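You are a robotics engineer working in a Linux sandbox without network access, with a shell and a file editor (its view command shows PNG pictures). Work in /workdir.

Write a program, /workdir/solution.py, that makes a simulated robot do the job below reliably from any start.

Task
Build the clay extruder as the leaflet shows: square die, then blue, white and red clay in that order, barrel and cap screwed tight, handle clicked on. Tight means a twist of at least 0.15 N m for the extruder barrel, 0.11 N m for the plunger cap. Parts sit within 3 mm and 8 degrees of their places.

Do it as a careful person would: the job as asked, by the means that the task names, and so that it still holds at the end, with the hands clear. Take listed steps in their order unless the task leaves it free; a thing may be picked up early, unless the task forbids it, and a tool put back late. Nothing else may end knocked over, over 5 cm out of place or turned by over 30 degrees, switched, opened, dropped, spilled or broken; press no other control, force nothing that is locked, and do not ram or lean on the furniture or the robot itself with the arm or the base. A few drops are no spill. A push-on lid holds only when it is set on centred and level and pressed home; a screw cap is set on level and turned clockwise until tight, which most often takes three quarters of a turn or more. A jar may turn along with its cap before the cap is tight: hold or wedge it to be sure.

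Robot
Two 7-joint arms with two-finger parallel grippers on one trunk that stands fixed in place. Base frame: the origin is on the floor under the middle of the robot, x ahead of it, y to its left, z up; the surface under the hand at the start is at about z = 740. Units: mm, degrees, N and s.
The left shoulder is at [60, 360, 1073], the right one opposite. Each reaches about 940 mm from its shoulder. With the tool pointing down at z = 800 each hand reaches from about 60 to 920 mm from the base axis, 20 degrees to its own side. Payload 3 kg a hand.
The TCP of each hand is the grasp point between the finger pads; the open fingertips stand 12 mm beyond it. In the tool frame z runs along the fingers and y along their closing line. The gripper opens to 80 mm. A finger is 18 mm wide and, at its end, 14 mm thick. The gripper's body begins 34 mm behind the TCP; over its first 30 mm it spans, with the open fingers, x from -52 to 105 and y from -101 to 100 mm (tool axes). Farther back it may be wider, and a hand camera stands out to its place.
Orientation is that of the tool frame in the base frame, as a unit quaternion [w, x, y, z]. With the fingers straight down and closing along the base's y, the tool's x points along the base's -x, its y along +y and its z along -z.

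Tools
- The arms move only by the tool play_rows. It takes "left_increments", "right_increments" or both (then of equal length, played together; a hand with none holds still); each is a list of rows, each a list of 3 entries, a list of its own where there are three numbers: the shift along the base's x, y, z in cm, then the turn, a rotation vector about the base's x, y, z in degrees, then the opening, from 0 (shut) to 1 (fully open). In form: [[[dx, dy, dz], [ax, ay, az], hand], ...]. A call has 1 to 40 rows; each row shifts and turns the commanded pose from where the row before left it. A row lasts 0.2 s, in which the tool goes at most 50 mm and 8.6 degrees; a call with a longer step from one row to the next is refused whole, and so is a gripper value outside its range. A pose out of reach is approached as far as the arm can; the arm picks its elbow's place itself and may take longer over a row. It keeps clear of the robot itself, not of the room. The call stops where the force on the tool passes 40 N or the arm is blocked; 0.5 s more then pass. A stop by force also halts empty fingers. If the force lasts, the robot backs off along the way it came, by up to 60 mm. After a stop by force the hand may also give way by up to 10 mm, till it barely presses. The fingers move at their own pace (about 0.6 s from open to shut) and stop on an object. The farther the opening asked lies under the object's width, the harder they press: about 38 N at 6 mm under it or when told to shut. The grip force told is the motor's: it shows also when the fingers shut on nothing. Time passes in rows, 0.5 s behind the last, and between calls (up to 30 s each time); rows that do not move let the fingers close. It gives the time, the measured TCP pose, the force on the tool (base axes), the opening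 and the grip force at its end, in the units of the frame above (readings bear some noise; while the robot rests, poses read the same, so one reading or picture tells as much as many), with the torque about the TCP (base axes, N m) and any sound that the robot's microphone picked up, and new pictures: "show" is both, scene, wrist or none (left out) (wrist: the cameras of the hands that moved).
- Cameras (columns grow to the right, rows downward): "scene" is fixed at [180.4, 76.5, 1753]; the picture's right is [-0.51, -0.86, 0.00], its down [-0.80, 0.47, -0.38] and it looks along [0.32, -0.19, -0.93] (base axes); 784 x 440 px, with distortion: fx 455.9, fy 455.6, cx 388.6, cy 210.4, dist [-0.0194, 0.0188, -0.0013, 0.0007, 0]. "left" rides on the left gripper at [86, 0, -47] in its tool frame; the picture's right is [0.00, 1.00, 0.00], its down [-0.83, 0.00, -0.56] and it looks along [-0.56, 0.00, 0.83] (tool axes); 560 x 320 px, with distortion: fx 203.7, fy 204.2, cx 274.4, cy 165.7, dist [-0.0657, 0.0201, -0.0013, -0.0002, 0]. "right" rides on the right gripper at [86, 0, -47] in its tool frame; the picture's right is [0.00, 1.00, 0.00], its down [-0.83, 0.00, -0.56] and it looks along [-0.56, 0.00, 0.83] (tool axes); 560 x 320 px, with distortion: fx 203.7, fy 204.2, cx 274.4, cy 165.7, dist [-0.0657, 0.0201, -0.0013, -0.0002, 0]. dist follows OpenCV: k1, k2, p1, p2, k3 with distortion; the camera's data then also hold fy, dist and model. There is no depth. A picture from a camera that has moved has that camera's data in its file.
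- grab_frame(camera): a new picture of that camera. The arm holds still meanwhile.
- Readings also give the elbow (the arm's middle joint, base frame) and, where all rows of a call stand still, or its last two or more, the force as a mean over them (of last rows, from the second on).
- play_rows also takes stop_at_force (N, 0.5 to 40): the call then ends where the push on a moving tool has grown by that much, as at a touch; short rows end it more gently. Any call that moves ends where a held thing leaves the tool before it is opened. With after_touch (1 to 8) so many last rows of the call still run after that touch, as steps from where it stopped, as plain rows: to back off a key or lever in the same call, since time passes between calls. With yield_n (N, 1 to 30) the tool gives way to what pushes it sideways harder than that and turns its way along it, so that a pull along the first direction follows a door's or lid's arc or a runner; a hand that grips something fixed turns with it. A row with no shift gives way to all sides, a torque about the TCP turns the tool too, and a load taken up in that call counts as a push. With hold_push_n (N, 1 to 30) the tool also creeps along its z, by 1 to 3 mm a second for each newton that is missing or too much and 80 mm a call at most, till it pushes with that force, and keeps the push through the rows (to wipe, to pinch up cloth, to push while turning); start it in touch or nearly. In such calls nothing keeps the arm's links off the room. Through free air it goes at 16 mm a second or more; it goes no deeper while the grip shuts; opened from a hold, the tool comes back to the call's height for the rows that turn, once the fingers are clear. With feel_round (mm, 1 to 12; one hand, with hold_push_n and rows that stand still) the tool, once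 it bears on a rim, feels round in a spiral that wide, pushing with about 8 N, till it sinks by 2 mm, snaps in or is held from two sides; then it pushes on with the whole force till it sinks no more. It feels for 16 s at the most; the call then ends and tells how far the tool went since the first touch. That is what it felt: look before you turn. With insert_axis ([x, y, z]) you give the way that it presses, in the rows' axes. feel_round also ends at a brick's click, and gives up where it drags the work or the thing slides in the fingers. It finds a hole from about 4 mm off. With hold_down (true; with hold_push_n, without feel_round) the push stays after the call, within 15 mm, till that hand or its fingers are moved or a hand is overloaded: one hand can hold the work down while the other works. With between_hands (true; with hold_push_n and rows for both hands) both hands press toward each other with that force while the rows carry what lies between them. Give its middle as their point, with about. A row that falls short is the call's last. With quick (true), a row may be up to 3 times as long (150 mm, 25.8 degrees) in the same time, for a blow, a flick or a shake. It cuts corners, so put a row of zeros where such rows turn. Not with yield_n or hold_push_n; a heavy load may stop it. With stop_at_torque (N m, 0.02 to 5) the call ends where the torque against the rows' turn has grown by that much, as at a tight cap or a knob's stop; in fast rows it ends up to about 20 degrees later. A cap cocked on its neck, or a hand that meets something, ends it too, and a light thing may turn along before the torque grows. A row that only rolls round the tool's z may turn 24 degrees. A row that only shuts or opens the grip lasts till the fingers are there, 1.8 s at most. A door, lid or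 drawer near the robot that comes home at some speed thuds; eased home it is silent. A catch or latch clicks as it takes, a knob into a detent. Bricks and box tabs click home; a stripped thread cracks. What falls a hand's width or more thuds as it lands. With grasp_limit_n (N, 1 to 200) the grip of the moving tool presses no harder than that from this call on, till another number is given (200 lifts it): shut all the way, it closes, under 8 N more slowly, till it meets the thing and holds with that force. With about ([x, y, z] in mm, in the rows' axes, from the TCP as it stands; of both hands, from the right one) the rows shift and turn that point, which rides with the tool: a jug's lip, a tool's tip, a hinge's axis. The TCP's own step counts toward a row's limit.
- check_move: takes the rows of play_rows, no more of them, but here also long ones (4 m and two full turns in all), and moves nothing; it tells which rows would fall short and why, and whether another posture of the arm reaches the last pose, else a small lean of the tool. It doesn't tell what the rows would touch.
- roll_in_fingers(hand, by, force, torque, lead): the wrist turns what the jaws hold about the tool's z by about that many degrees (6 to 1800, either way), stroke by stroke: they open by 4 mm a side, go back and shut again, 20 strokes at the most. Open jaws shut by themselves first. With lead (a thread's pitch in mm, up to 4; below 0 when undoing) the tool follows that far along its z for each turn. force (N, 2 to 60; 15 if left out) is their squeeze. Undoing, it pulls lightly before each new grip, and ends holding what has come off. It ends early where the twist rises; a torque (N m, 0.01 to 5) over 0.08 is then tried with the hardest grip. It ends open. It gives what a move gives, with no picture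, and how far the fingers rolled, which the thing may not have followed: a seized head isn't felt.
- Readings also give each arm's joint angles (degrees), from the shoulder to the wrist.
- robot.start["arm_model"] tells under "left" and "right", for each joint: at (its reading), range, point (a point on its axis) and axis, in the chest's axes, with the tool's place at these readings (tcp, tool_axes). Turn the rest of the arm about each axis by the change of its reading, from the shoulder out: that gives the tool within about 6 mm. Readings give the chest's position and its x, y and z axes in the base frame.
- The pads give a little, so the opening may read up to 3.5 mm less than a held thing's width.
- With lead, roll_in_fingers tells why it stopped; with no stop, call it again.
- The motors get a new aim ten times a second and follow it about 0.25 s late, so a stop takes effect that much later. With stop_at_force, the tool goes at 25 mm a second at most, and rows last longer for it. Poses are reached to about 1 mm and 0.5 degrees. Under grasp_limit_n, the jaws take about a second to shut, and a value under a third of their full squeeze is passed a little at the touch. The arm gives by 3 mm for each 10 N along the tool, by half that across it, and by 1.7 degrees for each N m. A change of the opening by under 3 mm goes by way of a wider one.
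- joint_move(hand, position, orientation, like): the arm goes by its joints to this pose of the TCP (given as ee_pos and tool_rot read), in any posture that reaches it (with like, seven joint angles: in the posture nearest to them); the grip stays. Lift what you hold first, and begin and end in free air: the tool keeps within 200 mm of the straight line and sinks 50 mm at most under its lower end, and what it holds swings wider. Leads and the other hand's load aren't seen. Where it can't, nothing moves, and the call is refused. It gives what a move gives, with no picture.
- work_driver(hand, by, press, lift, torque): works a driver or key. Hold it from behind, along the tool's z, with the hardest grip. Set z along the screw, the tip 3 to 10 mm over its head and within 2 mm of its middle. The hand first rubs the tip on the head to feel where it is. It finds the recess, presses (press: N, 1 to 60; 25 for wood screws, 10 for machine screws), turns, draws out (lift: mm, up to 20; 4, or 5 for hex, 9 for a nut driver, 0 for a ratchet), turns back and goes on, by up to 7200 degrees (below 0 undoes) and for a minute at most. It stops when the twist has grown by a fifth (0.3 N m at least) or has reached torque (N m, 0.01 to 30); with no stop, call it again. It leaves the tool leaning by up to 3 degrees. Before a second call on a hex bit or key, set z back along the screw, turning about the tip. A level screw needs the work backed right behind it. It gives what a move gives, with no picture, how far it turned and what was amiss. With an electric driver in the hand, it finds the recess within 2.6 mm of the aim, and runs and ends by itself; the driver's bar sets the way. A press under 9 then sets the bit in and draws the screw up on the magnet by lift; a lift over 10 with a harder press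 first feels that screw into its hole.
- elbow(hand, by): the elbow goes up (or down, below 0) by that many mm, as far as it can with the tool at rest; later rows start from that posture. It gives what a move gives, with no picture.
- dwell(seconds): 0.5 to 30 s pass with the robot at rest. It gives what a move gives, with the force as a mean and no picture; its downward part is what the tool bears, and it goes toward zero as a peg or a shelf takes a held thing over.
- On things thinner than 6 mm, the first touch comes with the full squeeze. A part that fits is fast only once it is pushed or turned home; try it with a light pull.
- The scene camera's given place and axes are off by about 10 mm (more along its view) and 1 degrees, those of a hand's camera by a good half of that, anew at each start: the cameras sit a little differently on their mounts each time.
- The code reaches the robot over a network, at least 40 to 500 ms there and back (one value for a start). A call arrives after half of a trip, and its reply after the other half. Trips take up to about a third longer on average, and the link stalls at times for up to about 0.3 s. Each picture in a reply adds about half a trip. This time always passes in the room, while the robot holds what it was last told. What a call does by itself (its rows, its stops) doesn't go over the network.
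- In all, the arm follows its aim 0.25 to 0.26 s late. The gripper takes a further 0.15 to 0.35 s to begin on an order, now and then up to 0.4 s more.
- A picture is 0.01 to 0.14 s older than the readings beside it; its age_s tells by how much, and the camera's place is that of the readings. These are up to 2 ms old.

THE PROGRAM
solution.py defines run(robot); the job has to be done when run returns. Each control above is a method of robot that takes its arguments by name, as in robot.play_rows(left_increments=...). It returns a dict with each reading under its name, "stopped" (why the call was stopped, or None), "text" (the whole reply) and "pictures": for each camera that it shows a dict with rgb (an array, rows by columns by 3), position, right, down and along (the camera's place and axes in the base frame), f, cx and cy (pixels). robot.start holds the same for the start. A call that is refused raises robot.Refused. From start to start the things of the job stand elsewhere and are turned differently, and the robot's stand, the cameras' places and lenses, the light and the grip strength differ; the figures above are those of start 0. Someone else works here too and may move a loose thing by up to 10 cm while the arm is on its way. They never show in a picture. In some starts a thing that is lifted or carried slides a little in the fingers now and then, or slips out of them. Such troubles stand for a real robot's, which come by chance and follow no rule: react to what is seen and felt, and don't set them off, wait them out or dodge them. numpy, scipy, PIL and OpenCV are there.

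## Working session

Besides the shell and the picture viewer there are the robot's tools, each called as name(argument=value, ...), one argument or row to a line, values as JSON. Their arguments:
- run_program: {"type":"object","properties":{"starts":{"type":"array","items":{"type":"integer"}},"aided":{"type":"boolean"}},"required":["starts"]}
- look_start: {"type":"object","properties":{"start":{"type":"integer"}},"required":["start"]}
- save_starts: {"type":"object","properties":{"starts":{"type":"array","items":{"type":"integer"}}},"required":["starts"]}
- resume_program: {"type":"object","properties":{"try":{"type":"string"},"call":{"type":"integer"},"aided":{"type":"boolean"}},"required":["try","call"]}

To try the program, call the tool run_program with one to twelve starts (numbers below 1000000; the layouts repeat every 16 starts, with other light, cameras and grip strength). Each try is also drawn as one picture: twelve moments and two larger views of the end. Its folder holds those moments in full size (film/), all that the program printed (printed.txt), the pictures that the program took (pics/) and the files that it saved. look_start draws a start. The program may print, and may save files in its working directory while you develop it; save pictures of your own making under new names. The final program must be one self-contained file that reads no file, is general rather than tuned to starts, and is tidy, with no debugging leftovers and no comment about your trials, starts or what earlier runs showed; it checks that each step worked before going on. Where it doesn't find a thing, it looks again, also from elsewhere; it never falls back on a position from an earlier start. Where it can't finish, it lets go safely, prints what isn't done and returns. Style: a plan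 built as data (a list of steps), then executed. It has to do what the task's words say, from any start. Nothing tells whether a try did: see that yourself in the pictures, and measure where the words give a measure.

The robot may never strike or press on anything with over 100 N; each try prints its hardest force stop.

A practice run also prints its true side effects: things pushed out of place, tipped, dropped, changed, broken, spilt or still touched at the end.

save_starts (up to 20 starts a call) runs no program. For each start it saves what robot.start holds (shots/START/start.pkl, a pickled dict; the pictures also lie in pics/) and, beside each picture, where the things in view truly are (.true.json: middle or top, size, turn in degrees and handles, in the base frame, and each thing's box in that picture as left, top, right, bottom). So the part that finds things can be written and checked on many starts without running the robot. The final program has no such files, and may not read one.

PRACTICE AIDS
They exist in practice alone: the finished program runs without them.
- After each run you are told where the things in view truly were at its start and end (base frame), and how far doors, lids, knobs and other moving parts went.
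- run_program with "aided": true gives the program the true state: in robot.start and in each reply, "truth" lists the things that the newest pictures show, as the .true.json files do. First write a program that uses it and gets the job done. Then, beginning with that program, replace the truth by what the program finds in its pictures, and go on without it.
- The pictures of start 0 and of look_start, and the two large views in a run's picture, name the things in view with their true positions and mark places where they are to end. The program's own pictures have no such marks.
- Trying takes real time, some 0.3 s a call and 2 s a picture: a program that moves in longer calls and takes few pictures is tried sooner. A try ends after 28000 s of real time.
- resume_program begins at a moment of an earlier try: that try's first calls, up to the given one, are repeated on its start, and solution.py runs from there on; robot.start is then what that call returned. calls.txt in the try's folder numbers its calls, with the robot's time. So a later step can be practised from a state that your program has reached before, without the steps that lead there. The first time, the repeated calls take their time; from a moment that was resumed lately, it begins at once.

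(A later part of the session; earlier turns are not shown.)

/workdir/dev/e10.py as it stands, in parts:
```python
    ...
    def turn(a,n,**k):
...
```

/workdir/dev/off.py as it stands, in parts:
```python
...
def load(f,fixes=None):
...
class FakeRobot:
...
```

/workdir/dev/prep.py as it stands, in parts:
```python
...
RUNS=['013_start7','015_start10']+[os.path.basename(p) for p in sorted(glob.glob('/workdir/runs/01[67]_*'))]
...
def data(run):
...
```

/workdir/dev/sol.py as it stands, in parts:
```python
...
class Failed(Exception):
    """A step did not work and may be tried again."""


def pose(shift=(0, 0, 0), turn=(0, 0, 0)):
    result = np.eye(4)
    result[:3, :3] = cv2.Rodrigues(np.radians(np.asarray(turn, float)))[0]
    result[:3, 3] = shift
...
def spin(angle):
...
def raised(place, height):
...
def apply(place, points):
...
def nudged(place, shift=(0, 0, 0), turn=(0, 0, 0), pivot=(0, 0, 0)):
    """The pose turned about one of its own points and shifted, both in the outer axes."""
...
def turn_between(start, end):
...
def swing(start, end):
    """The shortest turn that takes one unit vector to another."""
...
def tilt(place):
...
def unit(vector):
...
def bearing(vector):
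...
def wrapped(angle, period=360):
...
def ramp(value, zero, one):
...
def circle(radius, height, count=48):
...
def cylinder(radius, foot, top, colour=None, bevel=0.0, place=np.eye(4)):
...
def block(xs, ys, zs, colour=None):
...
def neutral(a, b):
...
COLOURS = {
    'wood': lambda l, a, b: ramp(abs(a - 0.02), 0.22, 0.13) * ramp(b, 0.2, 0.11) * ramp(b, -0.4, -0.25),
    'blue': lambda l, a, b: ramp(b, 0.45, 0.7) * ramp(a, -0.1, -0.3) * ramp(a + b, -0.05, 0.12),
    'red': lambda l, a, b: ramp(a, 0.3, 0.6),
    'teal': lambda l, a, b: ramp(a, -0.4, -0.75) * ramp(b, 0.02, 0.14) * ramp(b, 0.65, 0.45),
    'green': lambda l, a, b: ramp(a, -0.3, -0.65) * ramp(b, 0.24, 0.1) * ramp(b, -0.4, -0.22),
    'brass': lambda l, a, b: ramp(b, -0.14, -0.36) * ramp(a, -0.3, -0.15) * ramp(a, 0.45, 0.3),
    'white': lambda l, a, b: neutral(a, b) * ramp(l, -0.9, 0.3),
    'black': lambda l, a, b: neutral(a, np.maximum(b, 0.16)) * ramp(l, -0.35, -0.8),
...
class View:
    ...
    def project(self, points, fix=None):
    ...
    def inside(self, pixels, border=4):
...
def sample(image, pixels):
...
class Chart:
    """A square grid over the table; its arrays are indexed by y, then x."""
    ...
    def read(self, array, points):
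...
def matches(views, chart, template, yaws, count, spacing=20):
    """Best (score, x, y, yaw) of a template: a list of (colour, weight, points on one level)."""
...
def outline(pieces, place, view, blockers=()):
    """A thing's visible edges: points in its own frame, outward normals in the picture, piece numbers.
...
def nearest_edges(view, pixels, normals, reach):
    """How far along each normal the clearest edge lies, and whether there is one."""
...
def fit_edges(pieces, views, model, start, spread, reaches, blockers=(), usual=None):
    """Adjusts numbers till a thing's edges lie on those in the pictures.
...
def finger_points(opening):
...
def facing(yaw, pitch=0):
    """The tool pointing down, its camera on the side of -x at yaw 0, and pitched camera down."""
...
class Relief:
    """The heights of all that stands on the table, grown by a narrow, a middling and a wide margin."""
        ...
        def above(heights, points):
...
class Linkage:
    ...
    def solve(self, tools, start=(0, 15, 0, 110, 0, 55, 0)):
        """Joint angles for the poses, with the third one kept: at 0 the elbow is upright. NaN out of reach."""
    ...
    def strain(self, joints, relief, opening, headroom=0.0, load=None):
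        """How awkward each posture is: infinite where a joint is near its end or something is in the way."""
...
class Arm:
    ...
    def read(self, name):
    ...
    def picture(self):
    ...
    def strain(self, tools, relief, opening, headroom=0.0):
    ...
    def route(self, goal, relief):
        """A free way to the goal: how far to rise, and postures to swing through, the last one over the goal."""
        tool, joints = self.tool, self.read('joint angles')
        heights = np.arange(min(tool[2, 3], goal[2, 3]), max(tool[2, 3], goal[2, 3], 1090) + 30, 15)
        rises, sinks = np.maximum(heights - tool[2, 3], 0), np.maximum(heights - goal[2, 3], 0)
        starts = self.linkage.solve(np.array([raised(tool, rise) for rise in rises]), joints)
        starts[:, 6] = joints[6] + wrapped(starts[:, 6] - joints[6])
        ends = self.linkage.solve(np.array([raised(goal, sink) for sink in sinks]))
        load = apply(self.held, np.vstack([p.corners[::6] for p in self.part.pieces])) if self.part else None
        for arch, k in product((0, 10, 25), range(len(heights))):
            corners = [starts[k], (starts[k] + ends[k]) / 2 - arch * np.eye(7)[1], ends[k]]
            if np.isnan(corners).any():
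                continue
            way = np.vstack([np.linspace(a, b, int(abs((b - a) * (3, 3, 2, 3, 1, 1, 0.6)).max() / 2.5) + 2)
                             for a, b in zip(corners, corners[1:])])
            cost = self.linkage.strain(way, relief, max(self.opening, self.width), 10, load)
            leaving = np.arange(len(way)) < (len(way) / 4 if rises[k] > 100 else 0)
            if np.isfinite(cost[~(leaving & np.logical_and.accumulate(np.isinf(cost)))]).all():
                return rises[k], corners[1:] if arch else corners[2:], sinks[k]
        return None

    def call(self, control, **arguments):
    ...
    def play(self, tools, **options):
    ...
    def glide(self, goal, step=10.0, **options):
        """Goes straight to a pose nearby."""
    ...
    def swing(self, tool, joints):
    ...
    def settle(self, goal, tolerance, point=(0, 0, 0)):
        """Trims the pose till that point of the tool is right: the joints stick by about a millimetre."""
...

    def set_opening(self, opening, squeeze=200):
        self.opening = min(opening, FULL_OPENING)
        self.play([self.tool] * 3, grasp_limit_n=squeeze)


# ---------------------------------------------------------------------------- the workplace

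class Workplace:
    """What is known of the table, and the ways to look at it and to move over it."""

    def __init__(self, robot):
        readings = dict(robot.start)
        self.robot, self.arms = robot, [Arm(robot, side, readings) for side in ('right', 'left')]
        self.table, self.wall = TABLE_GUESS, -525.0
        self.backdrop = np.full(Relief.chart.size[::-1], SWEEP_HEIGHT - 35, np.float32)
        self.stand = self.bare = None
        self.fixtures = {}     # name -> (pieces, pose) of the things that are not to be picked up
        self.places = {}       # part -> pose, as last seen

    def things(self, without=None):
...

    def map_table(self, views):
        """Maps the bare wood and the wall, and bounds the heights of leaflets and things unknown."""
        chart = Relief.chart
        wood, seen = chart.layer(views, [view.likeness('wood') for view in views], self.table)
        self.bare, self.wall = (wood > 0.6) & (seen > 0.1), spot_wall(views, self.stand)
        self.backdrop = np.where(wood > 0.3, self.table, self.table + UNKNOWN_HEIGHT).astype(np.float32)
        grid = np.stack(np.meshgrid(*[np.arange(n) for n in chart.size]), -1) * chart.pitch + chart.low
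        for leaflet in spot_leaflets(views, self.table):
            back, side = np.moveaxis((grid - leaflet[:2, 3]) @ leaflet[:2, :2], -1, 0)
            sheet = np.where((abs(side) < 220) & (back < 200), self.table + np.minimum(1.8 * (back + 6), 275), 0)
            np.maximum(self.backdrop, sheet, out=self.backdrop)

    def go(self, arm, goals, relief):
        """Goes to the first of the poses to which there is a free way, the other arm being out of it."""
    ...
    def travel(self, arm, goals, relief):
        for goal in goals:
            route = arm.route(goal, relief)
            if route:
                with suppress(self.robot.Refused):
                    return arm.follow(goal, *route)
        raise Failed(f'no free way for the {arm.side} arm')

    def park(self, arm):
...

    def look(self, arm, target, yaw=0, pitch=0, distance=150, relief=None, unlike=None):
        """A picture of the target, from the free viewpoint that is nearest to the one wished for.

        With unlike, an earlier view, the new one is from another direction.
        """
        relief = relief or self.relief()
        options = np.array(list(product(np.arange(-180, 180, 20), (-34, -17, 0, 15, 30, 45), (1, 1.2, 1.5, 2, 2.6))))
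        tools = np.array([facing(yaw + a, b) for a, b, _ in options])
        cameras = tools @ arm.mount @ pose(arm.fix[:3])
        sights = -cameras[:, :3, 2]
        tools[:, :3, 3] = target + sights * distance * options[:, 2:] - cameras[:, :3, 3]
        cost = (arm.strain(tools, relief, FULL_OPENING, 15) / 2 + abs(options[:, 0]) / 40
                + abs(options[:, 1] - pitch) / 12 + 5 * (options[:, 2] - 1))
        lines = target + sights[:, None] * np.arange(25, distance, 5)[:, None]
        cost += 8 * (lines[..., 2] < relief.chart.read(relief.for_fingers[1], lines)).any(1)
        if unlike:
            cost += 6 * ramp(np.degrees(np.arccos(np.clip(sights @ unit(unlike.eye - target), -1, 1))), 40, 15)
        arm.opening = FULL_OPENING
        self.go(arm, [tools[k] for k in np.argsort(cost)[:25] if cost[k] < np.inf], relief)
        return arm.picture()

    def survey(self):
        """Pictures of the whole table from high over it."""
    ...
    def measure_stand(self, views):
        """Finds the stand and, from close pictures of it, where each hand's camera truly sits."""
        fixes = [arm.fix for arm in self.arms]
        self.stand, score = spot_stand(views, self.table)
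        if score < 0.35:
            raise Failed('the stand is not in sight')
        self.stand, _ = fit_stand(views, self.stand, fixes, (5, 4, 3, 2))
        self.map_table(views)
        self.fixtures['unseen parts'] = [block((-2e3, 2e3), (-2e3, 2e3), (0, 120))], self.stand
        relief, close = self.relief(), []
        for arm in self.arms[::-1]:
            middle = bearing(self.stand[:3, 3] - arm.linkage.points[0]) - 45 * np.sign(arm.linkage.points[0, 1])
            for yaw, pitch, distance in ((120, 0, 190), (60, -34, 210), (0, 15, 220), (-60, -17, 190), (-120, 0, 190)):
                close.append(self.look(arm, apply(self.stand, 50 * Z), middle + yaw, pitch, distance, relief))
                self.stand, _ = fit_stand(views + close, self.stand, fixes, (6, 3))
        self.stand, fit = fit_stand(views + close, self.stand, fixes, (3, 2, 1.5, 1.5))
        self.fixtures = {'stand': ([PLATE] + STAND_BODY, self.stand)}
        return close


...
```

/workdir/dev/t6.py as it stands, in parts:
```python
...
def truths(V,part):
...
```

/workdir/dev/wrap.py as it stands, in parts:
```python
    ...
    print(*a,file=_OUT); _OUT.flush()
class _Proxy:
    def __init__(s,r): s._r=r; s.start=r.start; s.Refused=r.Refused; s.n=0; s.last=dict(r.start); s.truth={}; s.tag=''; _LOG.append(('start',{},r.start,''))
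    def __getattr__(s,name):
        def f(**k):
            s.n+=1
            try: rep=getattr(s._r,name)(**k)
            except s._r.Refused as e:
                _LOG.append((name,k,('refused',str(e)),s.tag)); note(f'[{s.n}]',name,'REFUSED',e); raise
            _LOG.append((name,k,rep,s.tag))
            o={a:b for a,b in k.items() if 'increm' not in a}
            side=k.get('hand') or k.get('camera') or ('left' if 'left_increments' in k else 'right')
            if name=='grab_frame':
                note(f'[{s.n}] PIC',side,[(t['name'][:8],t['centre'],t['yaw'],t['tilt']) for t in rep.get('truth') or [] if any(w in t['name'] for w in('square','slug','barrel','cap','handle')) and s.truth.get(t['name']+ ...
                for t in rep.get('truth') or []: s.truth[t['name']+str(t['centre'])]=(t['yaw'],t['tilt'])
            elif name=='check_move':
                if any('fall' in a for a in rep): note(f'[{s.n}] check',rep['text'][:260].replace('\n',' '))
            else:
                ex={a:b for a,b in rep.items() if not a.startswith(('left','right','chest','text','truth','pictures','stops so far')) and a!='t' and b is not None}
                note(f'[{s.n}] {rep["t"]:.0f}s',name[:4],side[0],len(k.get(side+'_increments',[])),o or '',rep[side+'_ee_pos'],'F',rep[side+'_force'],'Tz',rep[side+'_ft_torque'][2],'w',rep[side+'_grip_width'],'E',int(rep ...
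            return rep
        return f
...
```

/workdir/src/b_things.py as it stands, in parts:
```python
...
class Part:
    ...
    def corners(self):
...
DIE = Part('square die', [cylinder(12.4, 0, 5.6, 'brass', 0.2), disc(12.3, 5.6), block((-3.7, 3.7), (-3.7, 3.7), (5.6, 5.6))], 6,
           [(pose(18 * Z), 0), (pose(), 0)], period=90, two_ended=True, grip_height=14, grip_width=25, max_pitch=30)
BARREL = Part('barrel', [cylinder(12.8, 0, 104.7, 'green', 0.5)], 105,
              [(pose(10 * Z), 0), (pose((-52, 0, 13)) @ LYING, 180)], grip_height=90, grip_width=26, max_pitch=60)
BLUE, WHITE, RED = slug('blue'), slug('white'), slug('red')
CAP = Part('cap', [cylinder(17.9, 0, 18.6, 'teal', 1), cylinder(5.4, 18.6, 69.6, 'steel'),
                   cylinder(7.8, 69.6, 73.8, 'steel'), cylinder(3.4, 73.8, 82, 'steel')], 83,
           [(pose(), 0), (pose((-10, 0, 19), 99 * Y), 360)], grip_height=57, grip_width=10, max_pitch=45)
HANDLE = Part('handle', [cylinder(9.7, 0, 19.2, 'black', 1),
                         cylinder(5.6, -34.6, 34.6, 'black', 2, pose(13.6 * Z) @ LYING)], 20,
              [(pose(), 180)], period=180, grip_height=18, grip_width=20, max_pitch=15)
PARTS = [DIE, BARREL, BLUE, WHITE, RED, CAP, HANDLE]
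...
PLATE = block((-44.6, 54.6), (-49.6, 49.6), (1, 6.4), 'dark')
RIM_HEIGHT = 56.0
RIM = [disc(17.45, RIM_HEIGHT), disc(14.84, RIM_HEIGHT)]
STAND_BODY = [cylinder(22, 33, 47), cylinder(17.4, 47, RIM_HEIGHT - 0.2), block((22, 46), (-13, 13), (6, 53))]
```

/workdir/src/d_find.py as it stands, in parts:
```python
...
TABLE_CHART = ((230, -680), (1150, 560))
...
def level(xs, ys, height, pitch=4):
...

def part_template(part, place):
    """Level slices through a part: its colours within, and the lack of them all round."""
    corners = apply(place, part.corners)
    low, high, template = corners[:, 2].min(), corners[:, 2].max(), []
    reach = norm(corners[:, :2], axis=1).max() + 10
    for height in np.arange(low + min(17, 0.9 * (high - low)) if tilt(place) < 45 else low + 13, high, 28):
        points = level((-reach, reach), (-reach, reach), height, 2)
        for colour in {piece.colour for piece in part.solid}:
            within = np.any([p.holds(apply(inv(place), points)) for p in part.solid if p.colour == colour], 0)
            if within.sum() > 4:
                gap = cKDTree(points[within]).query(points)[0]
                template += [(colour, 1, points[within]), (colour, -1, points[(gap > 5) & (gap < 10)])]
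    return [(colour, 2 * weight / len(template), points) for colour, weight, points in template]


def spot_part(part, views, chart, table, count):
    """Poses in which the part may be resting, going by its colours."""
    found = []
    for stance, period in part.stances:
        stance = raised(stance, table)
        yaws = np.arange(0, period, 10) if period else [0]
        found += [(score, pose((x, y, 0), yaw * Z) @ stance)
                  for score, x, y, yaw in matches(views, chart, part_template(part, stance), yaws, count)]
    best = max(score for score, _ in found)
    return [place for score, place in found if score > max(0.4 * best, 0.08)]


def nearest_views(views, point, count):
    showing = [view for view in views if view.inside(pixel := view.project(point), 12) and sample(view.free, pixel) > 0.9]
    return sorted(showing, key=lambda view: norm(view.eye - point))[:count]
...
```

```bash
cd /workdir; python - <<'E'
p='/workdir/src/c_sight.py';s=open(p).read()
s=s.replace("neutral(a, b) * ramp(l, -0.9, 0.3)","neutral(a, b) * ramp(l, -0.6, 0.5)")
open(p,'w').write(s)

p='/workdir/src/b_things.py';s=open(p).read()
s=s.replace("""STAND_BODY = [cylinder(22, 33, 47), cylinder(17.4, 47, RIM_HEIGHT - 0.2), block((22, 46), (-13, 13), (6, 53))]
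""","""STAND_BODY = [cylinder(22, 33, 47), cylinder(17.4, 47, RIM_HEIGHT - 0.2), block((22, 46), (-13, 13), (6, 53))]

TILE = block((-37.5, 37.5), (-95, 95), (0, 6))
BOARD_PEGS = {DIE: np.array([-40, 57, 18]), BARREL: np.array([40, -30, 10])}
BOARD = [block((-75, 75), (-85, 85), (0, 10)), cylinder(10, 10, 30, place=pose((40, -30, 0))),
         *[cylinder(radius, 10, top, place=pose((-40, y, 0))) for y, radius, top in ((57, 6, 18), (0, 13, 24), (-57, 13, 24))]]
GROUNDS = np.array([0, 6, 10, 18])  # heights of the table, the tile or plate, the board and its pegs
""")
open(p,'w').write(s)

p='/workdir/src/d_find.py';s=open(p).read()
a=s.index('def nearest_views')
s=s[:a]+'''def nearest_views(views, point, count=6):
    showing = [view for view in views
               if view.inside(pixel := view.project(point), 12) and sample(view.free, pixel) > 0.5]
    return sorted(showing, key=lambda view: norm(view.eye - point))[:count]


def agreement(part, views, place, blockers=()):
    """From 0 to 1, how well the part's edges and colours show at that pose; 0 if it would be hidden."""
    scores = []
    for view in views:
        points, normals, numbers = outline(part.pieces, place, view, blockers)
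        if len(points) >= 10:
            pixels = view.project(apply(place, points))
            offset, weight = nearest_edges(view, pixels, normals, 2)
            tones = sample(view.tones, pixels - 2 * normals).T
            colour = np.mean([COLOURS[piece.colour](*tones[:, numbers == k]).mean()
                              for k, piece in enumerate(part.pieces) if piece.colour and (numbers == k).any()] or [0])
            scores.append((np.mean(weight * ramp(abs(offset), 1.1, 0.5)), colour))
    if not scores:
        return 0.0
    edges, colour = np.mean(scores, 0)
    return edges * ramp(colour, 0, 0.3)


def fit_part(part, views, place, spread, reaches, blockers=()):
    """The part's pose after a fit of its shift and its turn."""
    def model(numbers, view):
        return nudged(place, numbers[:3], numbers[3:], part.middle), view.fix
    numbers = fit_edges(part.pieces, views, model, np.zeros(6), np.array(spread), reaches, blockers)[0]
    return nudged(place, numbers[:3], numbers[3:], part.middle)


def measure_part(part, views, guess, table, blockers=()):
    """The pose of a resting part near a guess, and how well the views agree with it."""
    views = nearest_views(views, apply(guess, part.middle))
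    place = fit_part(part, views, guess, (5, 5, 5, 10, 10, 10), (4, 2.5, 1.5), blockers)
    lean = min((tilt(stance) for stance, _ in part.stances), key=lambda lean: abs(lean - tilt(place)))
    if abs(lean - tilt(place)) < 8:
        axis = (spin(bearing(place[:, 2])) @ pose(turn=lean * Y))[:3, 2]
        place = nudged(place, turn=swing(place[:3, 2], axis), pivot=part.middle)
        gaps = table + GROUNDS - apply(place, part.corners)[:, 2].min()
        gap = gaps[abs(gaps).argmin()]
        place = max((raised(place, gap * (abs(gap) < 3)) @ spin(yaw) for yaw in np.arange(0, part.period or 1, 10)),
                    key=lambda turned: agreement(part, views, turned, blockers))
        place = fit_part(part, views, place, (3, 3, 0.05, 0.01, 0.01, 10), (2, 1.5), blockers)
    return place, agreement(part, views, place, blockers)


def measure_held(part, view, held):
    """The pose of a part in the fingers, between which it may have slid and turned."""
    pad = apply(inv(held), 3 * Z)

    def model(numbers, _):
        return view.tool @ nudged(held, numbers[:3], numbers[3:], pad), view.fix

    def fitted(start):
        spread = np.array([2, 0.3, 2, 0.3, 2, 0.3])
        numbers = fit_edges(part.pieces, [view], model, start, spread, (3, 2, 1.5))[0]
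        return agreement(part, [view], model(numbers, view)[0]), numbers

    score, numbers = fitted(np.zeros(6))
    return nudged(held, numbers[:3], numbers[3:], pad), score
'''
s=s.replace('''def part_template''','''def spot_tile(views, table):
    """The pose of the grey tile, in a list that is empty if there is none."""
    around = level((-48, 48), (-106, 106), table + 6)
    template = [('steel', 1, level((-34, 34), (-92, 92), table + 6)),
                ('wood', 1, around[(abs(around[:, :2]) > (41, 99)).any(1)])]
    found = matches(views, Chart(*TABLE_CHART, 3), template, np.arange(-90, 90, 2), 1)
    return [pose((x, y, table), yaw * Z) for score, x, y, yaw in found if score > 1.5]


def part_template''')
open(p,'w').write(s)

p='/workdir/src/e_motion.py';s=open(p).read()
s=s.replace('''    def set_opening(self''','''    def lower(self, goal, point=(0, 0, 0), touch=4):
        """Takes that point of the tool down in short, corrected steps. Tells whether it met something."""
        idle = self.read('force')[2]
        for _ in range(25):
            tool = self.tool
            miss = apply(goal, point) - apply(tool, point)
            if miss[2] > -0.6:
                break
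            step = nudged(tool, (*0.8 * miss[:2], max(miss[2], -2.5)), 0.5 * turn_between(tool, goal), point)
            if self.glide(step, stop_at_force=touch)['stopped'] or self.read('force')[2] > idle + touch:
                return True
        return False

    def set_opening(self''')
s=s.replace("""        self.play([self.tool] * 3, grasp_limit_n=squeeze)
""","""        self.play([self.tool] * 3, grasp_limit_n=squeeze)

    def let_go(self):
        self.part = None
        self.set_opening(self.width + 17)
""")
s=s.replace("np.vstack([p.corners[::6] for p in self.part.pieces])","self.part.corners[::6]")
open(p,'w').write(s)

p='/workdir/src/f_cell.py';s=open(p).read()
s=s.replace("""    def look(self, arm, target, yaw=0, pitch=0, distance=150, relief=None, unlike=None):""","""    def look(self, arm, target, yaw=0, pitch=0, distance=150, relief=None, unlike=None, overhead=False):""")
s=s.replace("""        With unlike, an earlier view, the new one is from another direction.
""","""        With unlike, an earlier view, the new one is from another direction; overhead, from straight above.
""")
s=s.replace("""        sights = -cameras[:, :3, 2]
""","""        sights = np.tile(Z, (len(tools), 1)) if overhead else -cameras[:, :3, 2]
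""")
s=s.replace("""        if unlike:
""","""        cost[overhead & (options[:, 1] > -10)] = np.inf
        if unlike:
""")
s=s.replace("""        self.fixtures['unseen parts'] = [block((-2e3, 2e3), (-2e3, 2e3), (0, 120))], self.stand
        relief, close = self.relief(), []
""","""        relief, close = self.cautious_relief(), []
""")
s=s.replace('''    def map_table(self''','''    def cautious_relief(self):
        """Allows for the tallest of the parts to stand anywhere."""
        return self.relief(more=[([block((-2e3, 2e3), (-2e3, 2e3), (0, 120))], pose(self.table * Z))])

    def map_table(self''')
s=s.replace("""        self.fixtures = {'stand': ([PLATE] + STAND_BODY, self.stand)}
        return close
""","""        if fit < 0.6:
            raise Failed('the stand does not show clearly')
        self.fixtures['stand'] = [PLATE] + STAND_BODY, self.stand
        return close

    def spot(self, part, views, around=None, reach=0):
        \"\"\"Where the views show the part, the likeliest first: anywhere, or within reach of a point.\"\"\"
        chart = Chart(*TABLE_CHART, 2) if around is None else Chart(around[:2] - reach, around[:2] + reach, 2)
        others, found = self.things(part), []
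        for guess in spot_part(part, views, chart, self.table, 2 if 0 < reach < 100 else 6):
            middle = apply(guess, part.middle)
            if middle[1] > self.wall and Relief.chart.read(self.backdrop, middle) < self.table + 100:
                found.append(measure_part(part, views, guess, self.table, self.blockers(part)))
        return sorted(found, key=lambda option: -option[1])

    def blockers(self, part):
        \"\"\"The tall things that may hide a part.\"\"\"
        return [thing for thing in self.things(part) if thing[0] is not BOARD and thing[0] is not TILE]

    def note(self, part, place):
        \"\"\"Records a part's pose, and from the parts on its pegs the board's.\"\"\"
        self.places[part] = place
        if all(part in self.places for part in BOARD_PEGS):
            span = self.places[BARREL][:3, 3] - self.places[DIE][:3, 3]
            usual = BOARD_PEGS[BARREL] - BOARD_PEGS[DIE]
            if abs(norm(span) - norm(usual)) < 10:
                board = pose(self.places[BARREL][:3, 3], (bearing(span) - bearing(usual)) * Z)
                self.fixtures['board'] = BOARD, board @ pose(-BOARD_PEGS[BARREL])

    def take_stock(self):
        \"\"\"Finds the stand and every part.\"\"\"
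        views = self.survey()
        views += self.measure_stand(views)
        self.map_table(views)
        for tile in spot_tile(views, self.table):
            self.fixtures['tile'] = TILE, tile
        for part in PARTS:
            for place, score in self.spot(part, views)[:1]:
                if score > GLIMPSED:
                    self.note(part, place)
        for part in PARTS:
            if part not in self.places:
                self.locate(part)

    def nearest_arm(self, point):
        return min(self.arms, key=lambda arm: norm(point - arm.linkage.points[0]) + 60 * (arm.side == 'left'))

    def examine(self, part, guess, arm=None):
        \"\"\"Measures the part in two close pictures. Gives them, or nothing if it isn't there.\"\"\"
        middle, distance = apply(guess, part.middle), 135 + part.length / 2
        arm, relief = arm or self.nearest_arm(middle), self.relief(part, [(part.pieces, guess)])
        views = [self.look(arm, middle, 50, -17, distance, relief)]
        views.append(self.look(arm, middle, -50, -17, distance, relief, unlike=views[0]))
        found = [measure_part(part, views, guess, self.table, self.blockers(part))]
        if found[0][1] < CLEAR:
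            found += self.spot(part, views, middle, 50)
        place, score = max(found, key=lambda option: option[1])
        debug('examine', part.name, apply(place, part.middle).round(1), round(tilt(place)), round(score, 2))
        if score < SEEN:
            return []
        self.note(part, place)
        return views

    def guesses(self, part):
        \"\"\"Where the part may be: as last seen, then as seen from round that place, then anywhere.\"\"\"
        if part in self.places:
            yield self.places[part]
            self.last_seen[part] = self.places.pop(part)[:3, 3]
        if part in self.last_seen:
            point, relief = np.r_[self.last_seen[part][:2], self.table], self.cautious_relief()
            views = [self.look(self.nearest_arm(point), point, yaw, -17, 290, relief) for yaw in (80, 0, -80)]
            yield from [place for place, score in self.spot(part, views, point, 220)[:2] if score > GLIMPSED]
        yield from [place for place, score in self.spot(part, self.survey())[:4] if score > GLIMPSED / 2]

    def locate(self, part):
        \"\"\"Finds the part and measures it. Gives the close pictures of it.\"\"\"
        for guess in self.guesses(part):
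            with suppress(Failed):
                if views := self.examine(part, guess):
                    return views
        raise Failed(f'the {part.name} is nowhere to be seen')
""")
s=s.replace("""        self.places = {}       # part -> pose, as last seen
""","""        self.places = {}       # loose part -> its pose
        self.last_seen = {}    # loose part whose pose isn't known -> a point near which it was
""")
s=s.replace("""class Workplace:""","""GLIMPSED, SEEN, CLEAR = 0.4, 0.5, 0.7  # grades of agreement between a part's pose and pictures


class Workplace:""")
s=s.replace("others, found = self.things(part), []","found = []")
open(p,'w').write(s)
p='/workdir/src/b_things.py';s=open(p).read()
s=s.replace("TILE = block((-37.5, 37.5), (-95, 95), (0, 6))","TILE = [block((-37.5, 37.5), (-95, 95), (0, 6))]")
open(p,'w').write(s)
E
cat > src/g_handle.py <<'E'
# ---------------------------------------------------------------------------- handling parts

YAW_STEP = 15
YAWS = np.arange(0, 360, YAW_STEP)


@dataclass
class Transfer:
    """One way to take a part and to bring it to a goal without a change of grip."""
    cost: float
    arm: Arm
    grasp: np.ndarray   # the tool's pose on the part
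    place: np.ndarray   # the part's pose there, with the end that will lead as its foot
    opening: float
    goal: np.ndarray    # the part's pose at the other end


def grip_on(part, roll, pitch):
    """The tool's pose in the part's frame, with the middle of the pads on the part's axis."""
    return pose((part.grip_height - 3) * Z) @ facing(roll, pitch) @ pose(-3 * Z)


def transfers(work, part, place, goal, at_goal):
    """The ways to bring a part from a pose to an upright goal, the easiest first; at_goal is the relief there."""
    if not part.period:
        place = pose(place[:3, 3], swing(Z, place[:3, 2])) @ spin(bearing(place[:, 2]))
    ends = [place, place @ pose(2 * part.middle, 180 * X)][:1 + part.two_ended]
    pitches = np.arange(-part.max_pitch, part.max_pitch + 1, 15)
    rolls = [roll for roll in YAWS if part is not HANDLE or abs(wrapped(roll, 180)) <= 15]
    options = [(end, roll, pitch, lift, raised(end @ grip_on(part, roll, pitch), lift))
               for end, roll, pitch, lift in product(ends, rolls, pitches, (0, 3, 5) if tilt(place) > 45 else (0,))]
    options = [option for option in options if option[-1][2, 2] < -0.6 and abs(option[-1][2, 1]) < 0.4]
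    relief, found = work.relief(part), []
    for arm, slack in product(work.arms if options else [], (24, 14)):
        opening = part.grip_width + slack
        taking = arm.strain([option[-1] for option in options], relief, opening)
        giving = {pitch: np.maximum(*[arm.strain([raised(goal, lift) @ grip_on(part, yaw, pitch) for yaw in YAWS],
                                                 at_goal, part.grip_width + 17) for lift in (15, 45)])
                  for pitch in pitches}
        for cost, (end, roll, pitch, lift, grasp) in zip(taking, options):
            turns = np.arange(0, 360, part.period or YAW_STEP)
            costs = cost + giving[pitch][(roll + turns) % 360 // YAW_STEP] + abs(wrapped(turns + bearing(goal[:, 0]) - bearing(end[:, 0]))) / 400
            if costs.min() < np.inf:
                extra = lift / 3 + (slack < 20) + 6 * abs(grasp[2, 1]) + (2 * abs(wrapped(roll, 180)) / 15 if part is HANDLE else 0)
                found.append(Transfer(costs.min() + extra, arm, grasp, end, opening, goal @ spin(turns[costs.argmin()])))
    return sorted(found, key=lambda transfer: transfer.cost)


def check_grip(arm, part, width):
    if abs(arm.width - width + 1) > 3:
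        raise Failed(f'the fingers shut to {arm.width:.0f} mm, not on the {part.name}')


def pick_up(work, part, ways):
    """Takes the part by the first of the transfers whose start can be reached, and gives that transfer."""
    relief = work.relief()
    for way in ways[:12]:
        arm, top = way.arm, apply(way.place, part.corners)[:, 2].max()
        arm.opening = way.opening
        with suppress(NoWay):
            work.go(arm, [raised(way.grasp, top + 28 - way.grasp[2, 3])], relief)
            break
    else:
        raise NoWay(f'no free way to the {part.name}')
    views, blockers = [arm.picture()], work.blockers(part)
    seen = fit_part(part, views, work.places[part], (0.5, 0.5, 0.2, 0.2, 0.2, 1), (2, 1.5), blockers)
    debug('hover', part.name, (seen - work.places[part])[:3, 3].round(1), round(agreement(part, views, seen, blockers), 2))
    if agreement(part, views, seen, blockers) < GLIMPSED:
        raise Failed(f'the {part.name} is no longer where it was')
    arm.glide(raised(way.grasp, 5), 5, stop_at_force=6)
    if arm.tool[2, 3] > way.grasp[2, 3] + 8 or arm.lower(way.grasp) and arm.tool[2, 3] > way.grasp[2, 3] + 3:
        raise Failed(f'the fingers met something on the way to the {part.name}')
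    held = inv(arm.tool) @ way.place
    arm.set_opening(0, part.squeeze)
    check_grip(arm, part, part.grip_width)
    held = nudged(held, turn=swing(held[:3, 2], unit(held[:3, 2] * (1, 0, 1))), pivot=part.grip_height * Z)
    arm.part, arm.held = part, nudged(held, -apply(held, part.grip_height * Z)[1] * Y)
    work.last_seen[part] = work.places.pop(part)[:3, 3]
    arm.glide(raised(arm.tool, 30), 5, stop_at_force=15)
    return way


def carry(work, arm, goal):
    """Brings the held part over its goal and sees how it sits in the fingers."""
    part = arm.part
    work.go(arm, [raised(goal, lift) @ inv(arm.held) for lift in (25, 45)], work.relief())
    work.last_seen[part] = goal[:3, 3]
    held, score = measure_held(part, arm.picture(), arm.held)
    debug('held', part.name, 'foot', (held - arm.held)[:3, 3].round(1), 'turn', turn_between(arm.held, held).round(1), round(score, 2))
    if score < GLIMPSED:
        raise Failed(f'the {part.name} does not sit in the fingers as it should')
    arm.held = held


def feed(arm, mouth, depth):
    """Lowers the held part through an opening till it is that deep or rests. Gives the depth reached."""
    foot = arm.held[:3, 3]

    def reached():
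        return mouth[2, 3] - apply(arm.tool, foot)[2]

    arm.glide(raised(mouth, 5) @ inv(arm.held), 4, stop_at_force=6)
    arm.settle(raised(mouth, 4) @ inv(arm.held), 0.35, foot)
    met = arm.lower(raised(mouth, -depth) @ inv(arm.held), foot)
    debug('feed', arm.part.name, met, round(reached(), 1), 'of', depth, (arm.tool @ arm.held - mouth)[:2, 3].round(1))
    if met and reached() < 2.3:
        arm.play([arm.tool] * 3, hold_push_n=6, feel_round=4, insert_axis=[0, 0, -1])
        debug('felt', round(reached(), 1), (arm.tool @ arm.held - mouth)[:2, 3].round(1))
    return reached()


def put_down(work, arm, spot):
    part = arm.part
    carry(work, arm, spot)
    arm.lower(raised(spot, -3) @ inv(arm.held), arm.held[:3, 3])
    work.note(part, arm.tool @ arm.held)
    arm.let_go()


def free_spots(work):
    """Upright poses on the bare wood with room all round, the handiest first."""
    chart, cup = Relief.chart, work.stand[:3, 3]
    free = work.bare & (work.relief().heights <= work.table)
    room = cv2.distanceTransform(free.astype(np.uint8), cv2.DIST_L2, 5) * chart.pitch
    points = cup + level((-220, 40), (-300, 240), 0, 20)
    points = points[(chart.read(room, points) > 35) & (norm(points - cup, axis=1) > 130) & (points[:, 1] > work.wall + 130)]
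    cost = norm(points[:, :2] - (560, -120), axis=1) - 3 * np.minimum(chart.read(room, points), 70)
    return [pose((*point[:2], work.table)) for point in points[np.argsort(cost)][::2][:12]]


def move_aside(work, part, goal, at_goal):
    """Stands the part on a spot from which it can be brought to the goal."""
    for spot in free_spots(work):
        if transfers(work, part, spot, goal, at_goal):
            if ways := transfers(work, part, work.places[part], spot, work.relief(part)):
                way = pick_up(work, part, ways)
                return put_down(work, way.arm, way.goal)
    raise Failed(f'the {part.name} lies where it cannot be gripped')


def fetch(work, part, goal):
    """Finds the part and brings it over the goal. Gives the arm and the goal as turned for it."""
    for _ in range(2):
        work.locate(part)
        if ways := transfers(work, part, work.places[part], goal, work.relief(part)):
            way = pick_up(work, part, ways)
            debug('way', part.name, way.arm.side, round(way.cost, 1), 'pitch', round(180 - tilt(way.arm.held)), 'open', way.opening)
            carry(work, way.arm, way.goal)
            return way.arm, way.goal
        move_aside(work, part, goal, work.relief(part))
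    raise Failed(f'the {part.name} cannot be brought to its place')


E
cat > src/h_steps.py <<'E'
# ---------------------------------------------------------------------------- the steps

THREAD_PITCH = 1.5


@dataclass(frozen=True)
class Seat:
    """Heights over the table of a part's foot: at the opening that takes it, and in its place."""
    part: Part
    mouth: float
    home: float


def at_height(work, height):
    return raised(work.stand, height)


def mount(work, seat, place=None):
    work.fixtures[seat.part] = seat.part.pieces, at_height(work, seat.home) if place is None else place


def look_into(work, seat):
    point = at_height(work, seat.mouth)[:3, 3]
    return work.look(work.nearest_arm(point), point, 180, -34, 115, overhead=True)


def drop_in(work, seat):
    """Feeds a part into the opening as far as the fingers allow, and lets it drop."""
    part = seat.part
    arm, mouth = fetch(work, part, at_height(work, seat.mouth))
    tips = apply(inv(arm.held), finger_points(arm.width))[:, 2].min()
    depth = feed(arm, mouth, tips - 1.2)
    if depth < min(tips - 3, 2.3):
        raise Failed(f'the {part.name} does not go in')
    arm.let_go()
    view = look_into(work, seat)
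    home = at_height(work, seat.home)
    if part is DIE:
        place, score = measure_part(part, [view], home, work.table)
        debug('die', (place - home)[:3, 3].round(1), round(tilt(place)), round(wrapped(bearing(place[:, 0]), 90)), round(score, 2))
    else:
        tones = sample(view.tones, view.project(apply(home, np.vstack([circle(r, 20, 12) for r in (2, 5)])))).T
        debug('bore', tones.mean(1).round(2), COLOURS[part.pieces[0].colour](*tones).mean().round(2))


def grip_mounted(work, part, height, width, pitch, travel):
    """Grips a part that stands on the stand's axis, so that the hand can turn it clockwise that far."""
    place, relief = work.fixtures[part][1], work.relief()
    grips = [pose(place[:3, 3] + (height - 3) * Z) @ facing(yaw, pitch) @ pose(-3 * Z) for yaw in YAWS]
    lower = Relief(work.table, work.backdrop, work.wall, [t for t in work.things() if t[0] is not part.pieces])
    options = []
    for arm in work.arms:
        joints = arm.linkage.solve(np.array(grips))
        costs = arm.linkage.strain(joints, lower, width + 17)
        for k, grip in enumerate(grips):
            swept = np.arange(k, k - travel // YAW_STEP - 1, -1)
            if abs(np.diff(joints[swept], axis=0)).max() < 45:
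                options.append((costs[swept].max() + costs[k] / 10, arm, grip))
    for cost, arm, grip in sorted(options, key=lambda option: option[0])[:8]:
        arm.opening = width + 17
        with suppress(NoWay):
            if cost < np.inf:
                work.go(arm, [raised(grip, part.length - height + 28)], relief)
                break
    else:
        raise NoWay(f'no way to grip the {part.name}')
    if arm.glide(raised(grip, 4), 5, stop_at_force=6)['stopped']:
        raise Failed(f'the fingers met something on the way to the {part.name}')
    arm.lower(grip)
    arm.settle(grip, 0.35)
    arm.set_opening(0)
    check_grip(arm, part, width)
    return arm


def turn_clockwise(arm, axis, angle, step, **options):
    """Turns the hand about the upright line through a point."""
    start = arm.tool
    pivot = apply(inv(start), axis)
    return arm.play([nudged(start, turn=-turn * Z, pivot=pivot) for turn in np.arange(step, angle + 0.1, step)], **options)


def set_on(work, seat):
    """Stands a threaded part on the start of its thread."""
    arm, mouth = fetch(work, seat.part, at_height(work, seat.mouth))
    depth = feed(arm, mouth, seat.mouth - seat.home)
    if depth < 2.3:
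        raise Failed(f'the {seat.part.name} does not go on')
    arm.let_go()
    mount(work, seat, raised(mouth, -depth))


def screw_down(work, seat, height, width, torque):
    """Starts the thread under a light push and runs the part down in the fingers."""
    part = seat.part
    arm = grip_mounted(work, part, height, width, 0, 150)
    start = arm.tool[2, 3]
    turn_clockwise(arm, arm.tool[:3, 3], 144, 12, hold_push_n=6, stop_at_torque=torque)
    for _ in range(4):
        reply = arm.call('roll_in_fingers', hand=arm.side, by=1200, force=15, torque=torque, lead=THREAD_PITCH)
        debug('roll', reply['stopped'], reply.get('fingers rolled'), round(arm.tool[2, 3] - start, 1))
        if reply['stopped']:
            break
    arm.set_opening(width + 17)
    mount(work, seat)


def tighten(work, part, height, width, pitch, torque):
    """Turns a part on with the hardest grip till it resists with that torque."""
    for _ in range(6):
        arm = grip_mounted(work, part, height, width, pitch, 45)
        reply = turn_clockwise(arm, np.r_[work.stand[:2, 3], arm.tool[2, 3]], 45, 1.5, stop_at_torque=torque)
        debug('tighten', part.name, reply['stopped'], arm.read('ft_torque'), arm.read('force'))
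        arm.let_go()
        if reply['stopped']:
            return
    raise Failed(f'the {part.name} does not get tight')


def click_on(work, seat):
    """Presses the handle on till it snaps, and tries it with a light pull."""
    arm, mouth = fetch(work, seat.part, at_height(work, seat.mouth) @ spin(90))
    depth = feed(arm, mouth, seat.mouth - seat.home + 2)
    reply = arm.play([arm.tool] * 4, hold_push_n=12, insert_axis=[0, 0, -1])
    debug('press', reply.get('heard'), (arm.tool @ arm.held)[2, 3].round(1))
    arm.glide(raised(arm.tool, 2.5))
    idle = arm.read('force')[2]
    reply = arm.glide(raised(arm.tool, 4), 0.5, stop_at_force=4)
    debug('pull', reply['stopped'], arm.read('force'), (arm.tool @ arm.held)[2, 3].round(1))
    arm.let_go()
    mount(work, seat, raised(mouth, seat.home - seat.mouth))


E
cat > src/z_run.py <<'E'
# ---------------------------------------------------------------------------- the plan

BARREL_SEAT, CAP_SEAT = Seat(BARREL, RIM_HEIGHT, 48), Seat(CAP, 153, 143.5)
PLAN = [
    ('find the stand and the parts', Workplace.take_stock),
    ('lay the square die in the cup', drop_in, Seat(DIE, RIM_HEIGHT, 42)),
    ('stand the barrel in the cup', set_on, BARREL_SEAT),
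    ('screw the barrel down', screw_down, BARREL_SEAT, 88, 26, 0.22),
    ('drop in the blue clay', drop_in, Seat(BLUE, 153, 48)),
    ('drop in the white clay', drop_in, Seat(WHITE, 153, 68)),
    ('drop in the red clay', drop_in, Seat(RED, 153, 88)),
    ('set the cap on the barrel', set_on, CAP_SEAT),
    ('screw the cap down', screw_down, CAP_SEAT, 70.5, 16, 0.12),
    ('tighten the cap and the barrel', tighten, CAP, 14, 36, -45, 0.3),
    ('click the handle on', click_on, Seat(HANDLE, 226.5, 218)),
]
ATTEMPTS = 4


def recover(work):
    for arm in work.arms:
        with suppress(Failed, work.robot.Refused):
            if arm.part:
                put_down(work, arm, free_spots(work)[0])
            elif arm.opening == 0:
                arm.let_go()


def attempt(work, name, action, *arguments):
    for _ in range(ATTEMPTS):
        try:
            debug('STEP', name)
            action(work, *arguments)
            return True
        except (Failed, work.robot.Refused) as trouble:
            print(f'{name}: {trouble}')
            debug('TROUBLE', trouble)
            recover(work)
    return False


def run(robot):
    work = Workplace(robot)
    for number, step in enumerate(PLAN):
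        if not attempt(work, *step):
            print('Not done:', '; '.join(name for name, *_ in PLAN[number:]))
            break
    for arm in work.arms:
        with suppress(Failed, robot.Refused):
            work.park(arm)
E
python - <<'E'
p='/workdir/src/a_geometry.py';s=open(p).read()
s=s.replace('''    """A step did not work and may be tried again."""
''','''    """A step did not work and may be tried again."""


class NoWay(Failed):
    """No free way leads to a pose; nothing has moved."""
''')
open(p,'w').write(s)
p='/workdir/src/f_cell.py';s=open(p).read()
s=s.replace("raise Failed(f'no free way for","raise NoWay(f'no free way for")
open(p,'w').write(s)
p='/workdir/dev/wrap.py';s=open(p).read()
s=s.replace("class _Proxy:","""def debug(*a):
    note('##',*a)
    if a[0]=='STEP': _P.tag=a[1]
class _Proxy:""")
s=s.replace("o={a:b for a,b in k.items() if 'increm' not in a}","o={a:b for a,b in k.items() if 'increm' not in a and a not in('hand','position','orientation','like')}")
open(p,'w').write(s)
E
cat > dev/build.sh <<'E'
#!/bin/sh
cd /workdir; cat src/[a-z]_*.py > /tmp/all.py
(cat /tmp/all.py; echo; echo 'def debug(*a): print("##",*a)') > dev/sol.py
if [ "$1" = final ]; then grep -v '^ *debug(' /tmp/all.py > solution.py; elif [ -n "$1" ]; then cat /tmp/all.py dev/wrap.py $2 $3 > solution.py; fi
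E
dev/build.sh dev; cd dev; cat > t10.py <<'E'
from t6 import *
SE={DIE:56,BARREL:56,BLUE:153,WHITE:153,RED:153,CAP:153,HANDLE:226.5}
for r in RUNS[int(sys.argv[1]):int(sys.argv[2])]:
    L,V,st=data(r);W=[v for v in V if not v.tag.startswith('part')]
    w=Workplace(FakeRobot(L));w.stand=st;w.survey=lambda:W;w.measure_stand=lambda v:[]
    w.fixtures['stand']=[PLATE]+STAND_BODY,st;t0=time.time()
    w.locate=lambda p:print('MISSING',p.name)
    w.take_stock()
    T=[(t['centre'],t['yaw']) for v in W for t in v.truth if t['name']=='small tile'][0]
    print(r,round(time.time()-t0),'tile',T,[(p[:2,3],round(bearing(p[:,0]))) for k,(_,p) in w.fixtures.items() if k=='tile'],'board' in w.fixtures)
    o=[]
    for part in PARTS:
        if part not in w.places: continue
        m=apply(w.places[part],part.middle);e=min(norm(m-t[0]) for t in truths(W,part));t0=time.time()
        ws=transfers(w,part,w.places[part],raised(st,SE[part])@spin(90),w.relief(part))
        o.append('%s e%.0f '%(part.name[:4],e)+('%s c%.1f p%.0f o%d'%(ws[0].arm.side[0],ws[0].cost,180-tilt(inv(ws[0].grasp)@ws[0].place),ws[0].opening-part.grip_width) if ws else 'NONE'))
        del w.places[part]
        if part is BARREL: w.fixtures[part]=part.pieces,raised(st,48)
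        if part is CAP: w.fixtures[part]=part.pieces,raised(st,143.5)
    print('   ',' | '.join(o),round(time.time()-t0,1))
E
(python t10.py 0 5 > /tmp/a.txt 2>&1 &  python t10.py 5 10 > /tmp/b.txt 2>&1; wait); cat /tmp/a.txt /tmp/b.txt
```

```text
013_start7 18 tile ([725.0, -350.0, 743.0], -90.0) [(array([ 725., -347.]), 0)] True
    squa e1 NONE | barr e2 l c4.3 p30 o24 | blue e0 NONE | whit e1 r c0.7 p0 o24 | red  e1 r c0.0 p0 o24 | cap e1 NONE | hand e2 r c7.3 p15 o24 0.2
015_start10 16 tile ([520.0, -243.0, 743.0], -87.0) [(array([ 521., -242.]), 4)] True
    squa e1 r c0.8 p0 o24 | barr e1 r c0.0 p0 o24 | blue e4 r c6.0 p0 o24 | whit e2 r c1.4 p0 o24 | red  e2 l c2.9 p15 o24 | cap e1 r c0.4 p0 o24 | hand e2 NONE 0.3
016_start17 15 tile ([575.0, -250.0, 743.0], -90.0) [(array([ 575., -248.]), 0)] True
    squa e5 r c2.0 p0 o24 | barr e2 l c0.0 p0 o24 | blue e1 r c11.6 p15 o14 | whit e1 r c1.5 p0 o24 | red  e1 l c1.5 p0 o24 | cap e1 r c0.0 p0 o24 | hand e0 r c1.0 p0 o24 0.2
016_start18 16 tile ([675.0, -250.0, 743.0], -90.0) [(array([ 674., -248.]), 0)] True
    squa e1 r c0.0 p0 o24 | barr e1 r c0.0 p0 o24 | blue e0 NONE | whit e0 r c2.9 p15 o24 | red  e1 r c1.5 p0 o24 | cap e1 r c1.3 p15 o24 | hand e0 NONE 0.2
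016_start19 16 tile ([575.0, -250.0, 743.0], -90.0) [(array([ 575., -248.]), 0)] True
    squa e1 r c0.0 p0 o24 | barr e2 r c0.0 p0 o24 | blue e1 NONE | whit e0 r c5.9 p0 o24 | red  e0 r c5.3 p0 o24 | cap e1 r c1.3 p15 o24 | hand e1 r c4.3 p0 o24 0.2
016_start22 18 tile ([622.0, -211.0, 743.0], -96.0) [(array([ 623., -209.]), -6)] True
    squa e1 r c3.5 p15 o24 | barr e1 l c1.3 p15 o24 | blue e0 r c1.9 p0 o24 | whit e1 l c3.0 p15 o24 | red  e2 r c6.9 p15 o24 | cap e1 r c2.8 p15 o24 | hand e1 NONE 0.3
016_start25 15 tile ([539.0, -339.0, 743.0], -86.0) [(array([ 539., -338.]), 4)] True
    squa e4 r c1.1 p15 o24 | barr e1 r c0.0 p0 o24 | blue e1 r c0.8 p0 o24 | whit e1 r c0.6 p0 o24 | red  e3 NONE | cap e1 l c1.5 p15 o24 | hand e1 l c2.8 p15 o24 0.2
016_start27 16 tile ([542.0, -292.0, 743.0], -58.0) [(array([ 542., -290.]), 32)] True
    squa e1 r c0.0 p0 o24 | barr e1 r c0.6 p0 o24 | blue e1 r c5.0 p0 o24 | whit e2 r c1.4 p15 o24 | red  e2 r c1.3 p15 o24 | cap e2 r c0.5 p0 o24 | hand e3 r c5.0 p0 o24 0.3
016_start28 16 tile ([525.0, -300.0, 743.0], -90.0) [(array([ 527., -299.]), 0)] True
    squa e0 r c0.7 p0 o24 | barr e2 r c0.0 p0 o24 | blue e0 r c1.7 p0 o24 | whit e0 r c1.9 p0 o24 | red  e1 r c6.3 p15 o24 | cap e2 l c1.3 p15 o24 | hand e1 NONE 0.2
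016_start31 15 tile ([419.0, -244.0, 743.0], -54.0) [(array([ 422., -242.]), 36)] True
    squa e2 r c0.9 p0 o24 | barr e2 r c0.0 p0 o24 | blue e2 r c7.1 p15 o24 | whit e0 l c2.8 p15 o24 | red  e2 l c0.0 p0 o24 | cap e1 r c1.3 p15 o24 | hand e1 NONE 0.2
```

```bash
cd /workdir/dev; cat > t11.py <<'E'
from t6 import *
import os
SE={DIE:56,BARREL:56,BLUE:153,WHITE:153,RED:153,CAP:153,HANDLE:226.5}
def world(r):
    L,V,st=data(r);W=[v for v in V if not v.tag.startswith('part')]
    w=Workplace(FakeRobot(L));w.stand=st;f='/tmp/w_%s.pkl'%r
    w.fixtures['stand']=[PLATE]+STAND_BODY,st
    if not os.path.exists(f):
        w.survey=lambda:W;w.measure_stand=lambda v:[];w.take_stock()
        pickle.dump((w.bare,w.wall,w.backdrop,w.fixtures['tile'][1],[w.places[p] for p in PARTS]),open(f,'wb'))
    w.bare,w.wall,w.backdrop,tile,pl=pickle.load(open(f,'rb'));w.fixtures['tile']=TILE,tile
    for p,q in zip(PARTS,pl): w.note(p,q)
    return w
if __name__=='__main__':
  for r in RUNS[int(sys.argv[1]):int(sys.argv[2])]:
    w=world(r);st=w.stand;w0=world(r);del w0.places[DIE]
    for part in PARTS:
        g=raised(st,SE[part])@spin(90)
        ws=transfers(w,part,w.places[part],g,w.relief(part))
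        if not ws or ws[0].cost>6.5:
            sp=free_spots(w)
            def d(ws): return '%s c%.1f p%.0f'%(ws[0].arm.side[0],ws[0].cost,180-tilt(inv(ws[0].grasp)@ws[0].place)) if ws else 'NONE'
            print(r,part.name,(w.places[part]-st)[:3,3].round(),round(bearing(w.places[part][:,0])),round(tilt(w.places[part])),'direct',d(ws),'| spot',(sp[0]-st)[:2,3].round(),len(sp),'from spot',d(transfers(w,part,sp[0],g,w.relief(part))),'| to spot now',d(transfers(w,part,w.places[part],sp[0],w.relief(part))),'| early',d(transfers(w0,part,w.places[part],sp[0],w0.relief(part))))
        del w.places[part]
        if part is BARREL: w.fixtures[part]=part.pieces,raised(st,48)
        if part is CAP: w.fixtures[part]=part.pieces,raised(st,143.5)
E
(python t11.py 0 5 > /tmp/a.txt 2>&1 &  python t11.py 5 10 > /tmp/b.txt 2>&1; wait); cat /tmp/a.txt /tmp/b.txt
```

```text
013_start7 square die [  3. 291.  18.] 74 0 direct NONE | spot [-200.   20.] 12 from spot r c1.6 p0 | to spot now l c3.2 p15 | early l c3.2 p15
013_start7 blue clay [ 84. -90.  -0.] -3 0 direct NONE | spot [-200.   20.] 12 from spot r c1.3 p15 | to spot now NONE | early NONE
013_start7 cap [102.  60.  -0.] 21 0 direct NONE | spot [-200.   20.] 12 from spot r c1.1 p0 | to spot now NONE | early r c8.7 p30
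013_start7 handle [-91.  59.  -0.] 136 0 direct r c7.3 p15 | spot [-200.   20.] 12 from spot r c1.5 p15 | to spot now r c10.0 p15 | early r c6.6 p0
015_start10 handle [ 119. -213.   -1.] 75 0 direct NONE | spot [-140.  -20.] 12 from spot NONE | to spot now NONE | early NONE
016_start17 blue clay [-53. -34.   3.] -1 22 direct r c11.6 p15 | spot [-140.  -80.] 12 from spot r c3.3 p15 | to spot now r c12.3 p15 | early r c5.3 p15
016_start18 blue clay [115.  37.  -0.] -1 0 direct NONE | spot [-140.  -80.] 12 from spot r c1.4 p0 | to spot now NONE | early NONE
016_start18 handle [ -8. -69.  -0.] 163 0 direct NONE | spot [-140.  -80.] 12 from spot r c1.7 p0 | to spot now NONE | early NONE
016_start19 blue clay [71. 10.  9.] 89 90 direct NONE | spot [-140. -160.] 12 from spot r c7.9 p15 | to spot now NONE | early NONE
016_start22 red clay [-173. -345.   -1.] -11 0 direct r c6.9 p15 | spot [-140. -100.] 12 from spot r c2.0 p0 | to spot now r c7.0 p15 | early r c7.0 p15
016_start22 handle [ 106. -141.   -1.] 104 0 direct NONE | spot [-140. -100.] 12 from spot NONE | to spot now NONE | early NONE
016_start25 red clay [ -81. -271.    5.] 80 75 direct NONE | spot [-120.  -60.] 12 from spot r c4.9 p30 | to spot now NONE | early NONE
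016_start28 handle [  60. -108.   -0.] 34 0 direct NONE | spot [-120.  -60.] 12 from spot NONE | to spot now NONE | early NONE
016_start31 blue clay [ -98. -376.   -1.] 30 0 direct r c7.1 p15 | spot [  20. -200.] 12 from spot r c1.3 p15 | to spot now r c7.1 p15 | early r c7.1 p15
016_start31 handle [ 46. -93.  -0.] 84 0 direct NONE | spot [  20. -200.] 12 from spot r c3.6 p0 | to spot now NONE | early r c8.3 p0
```

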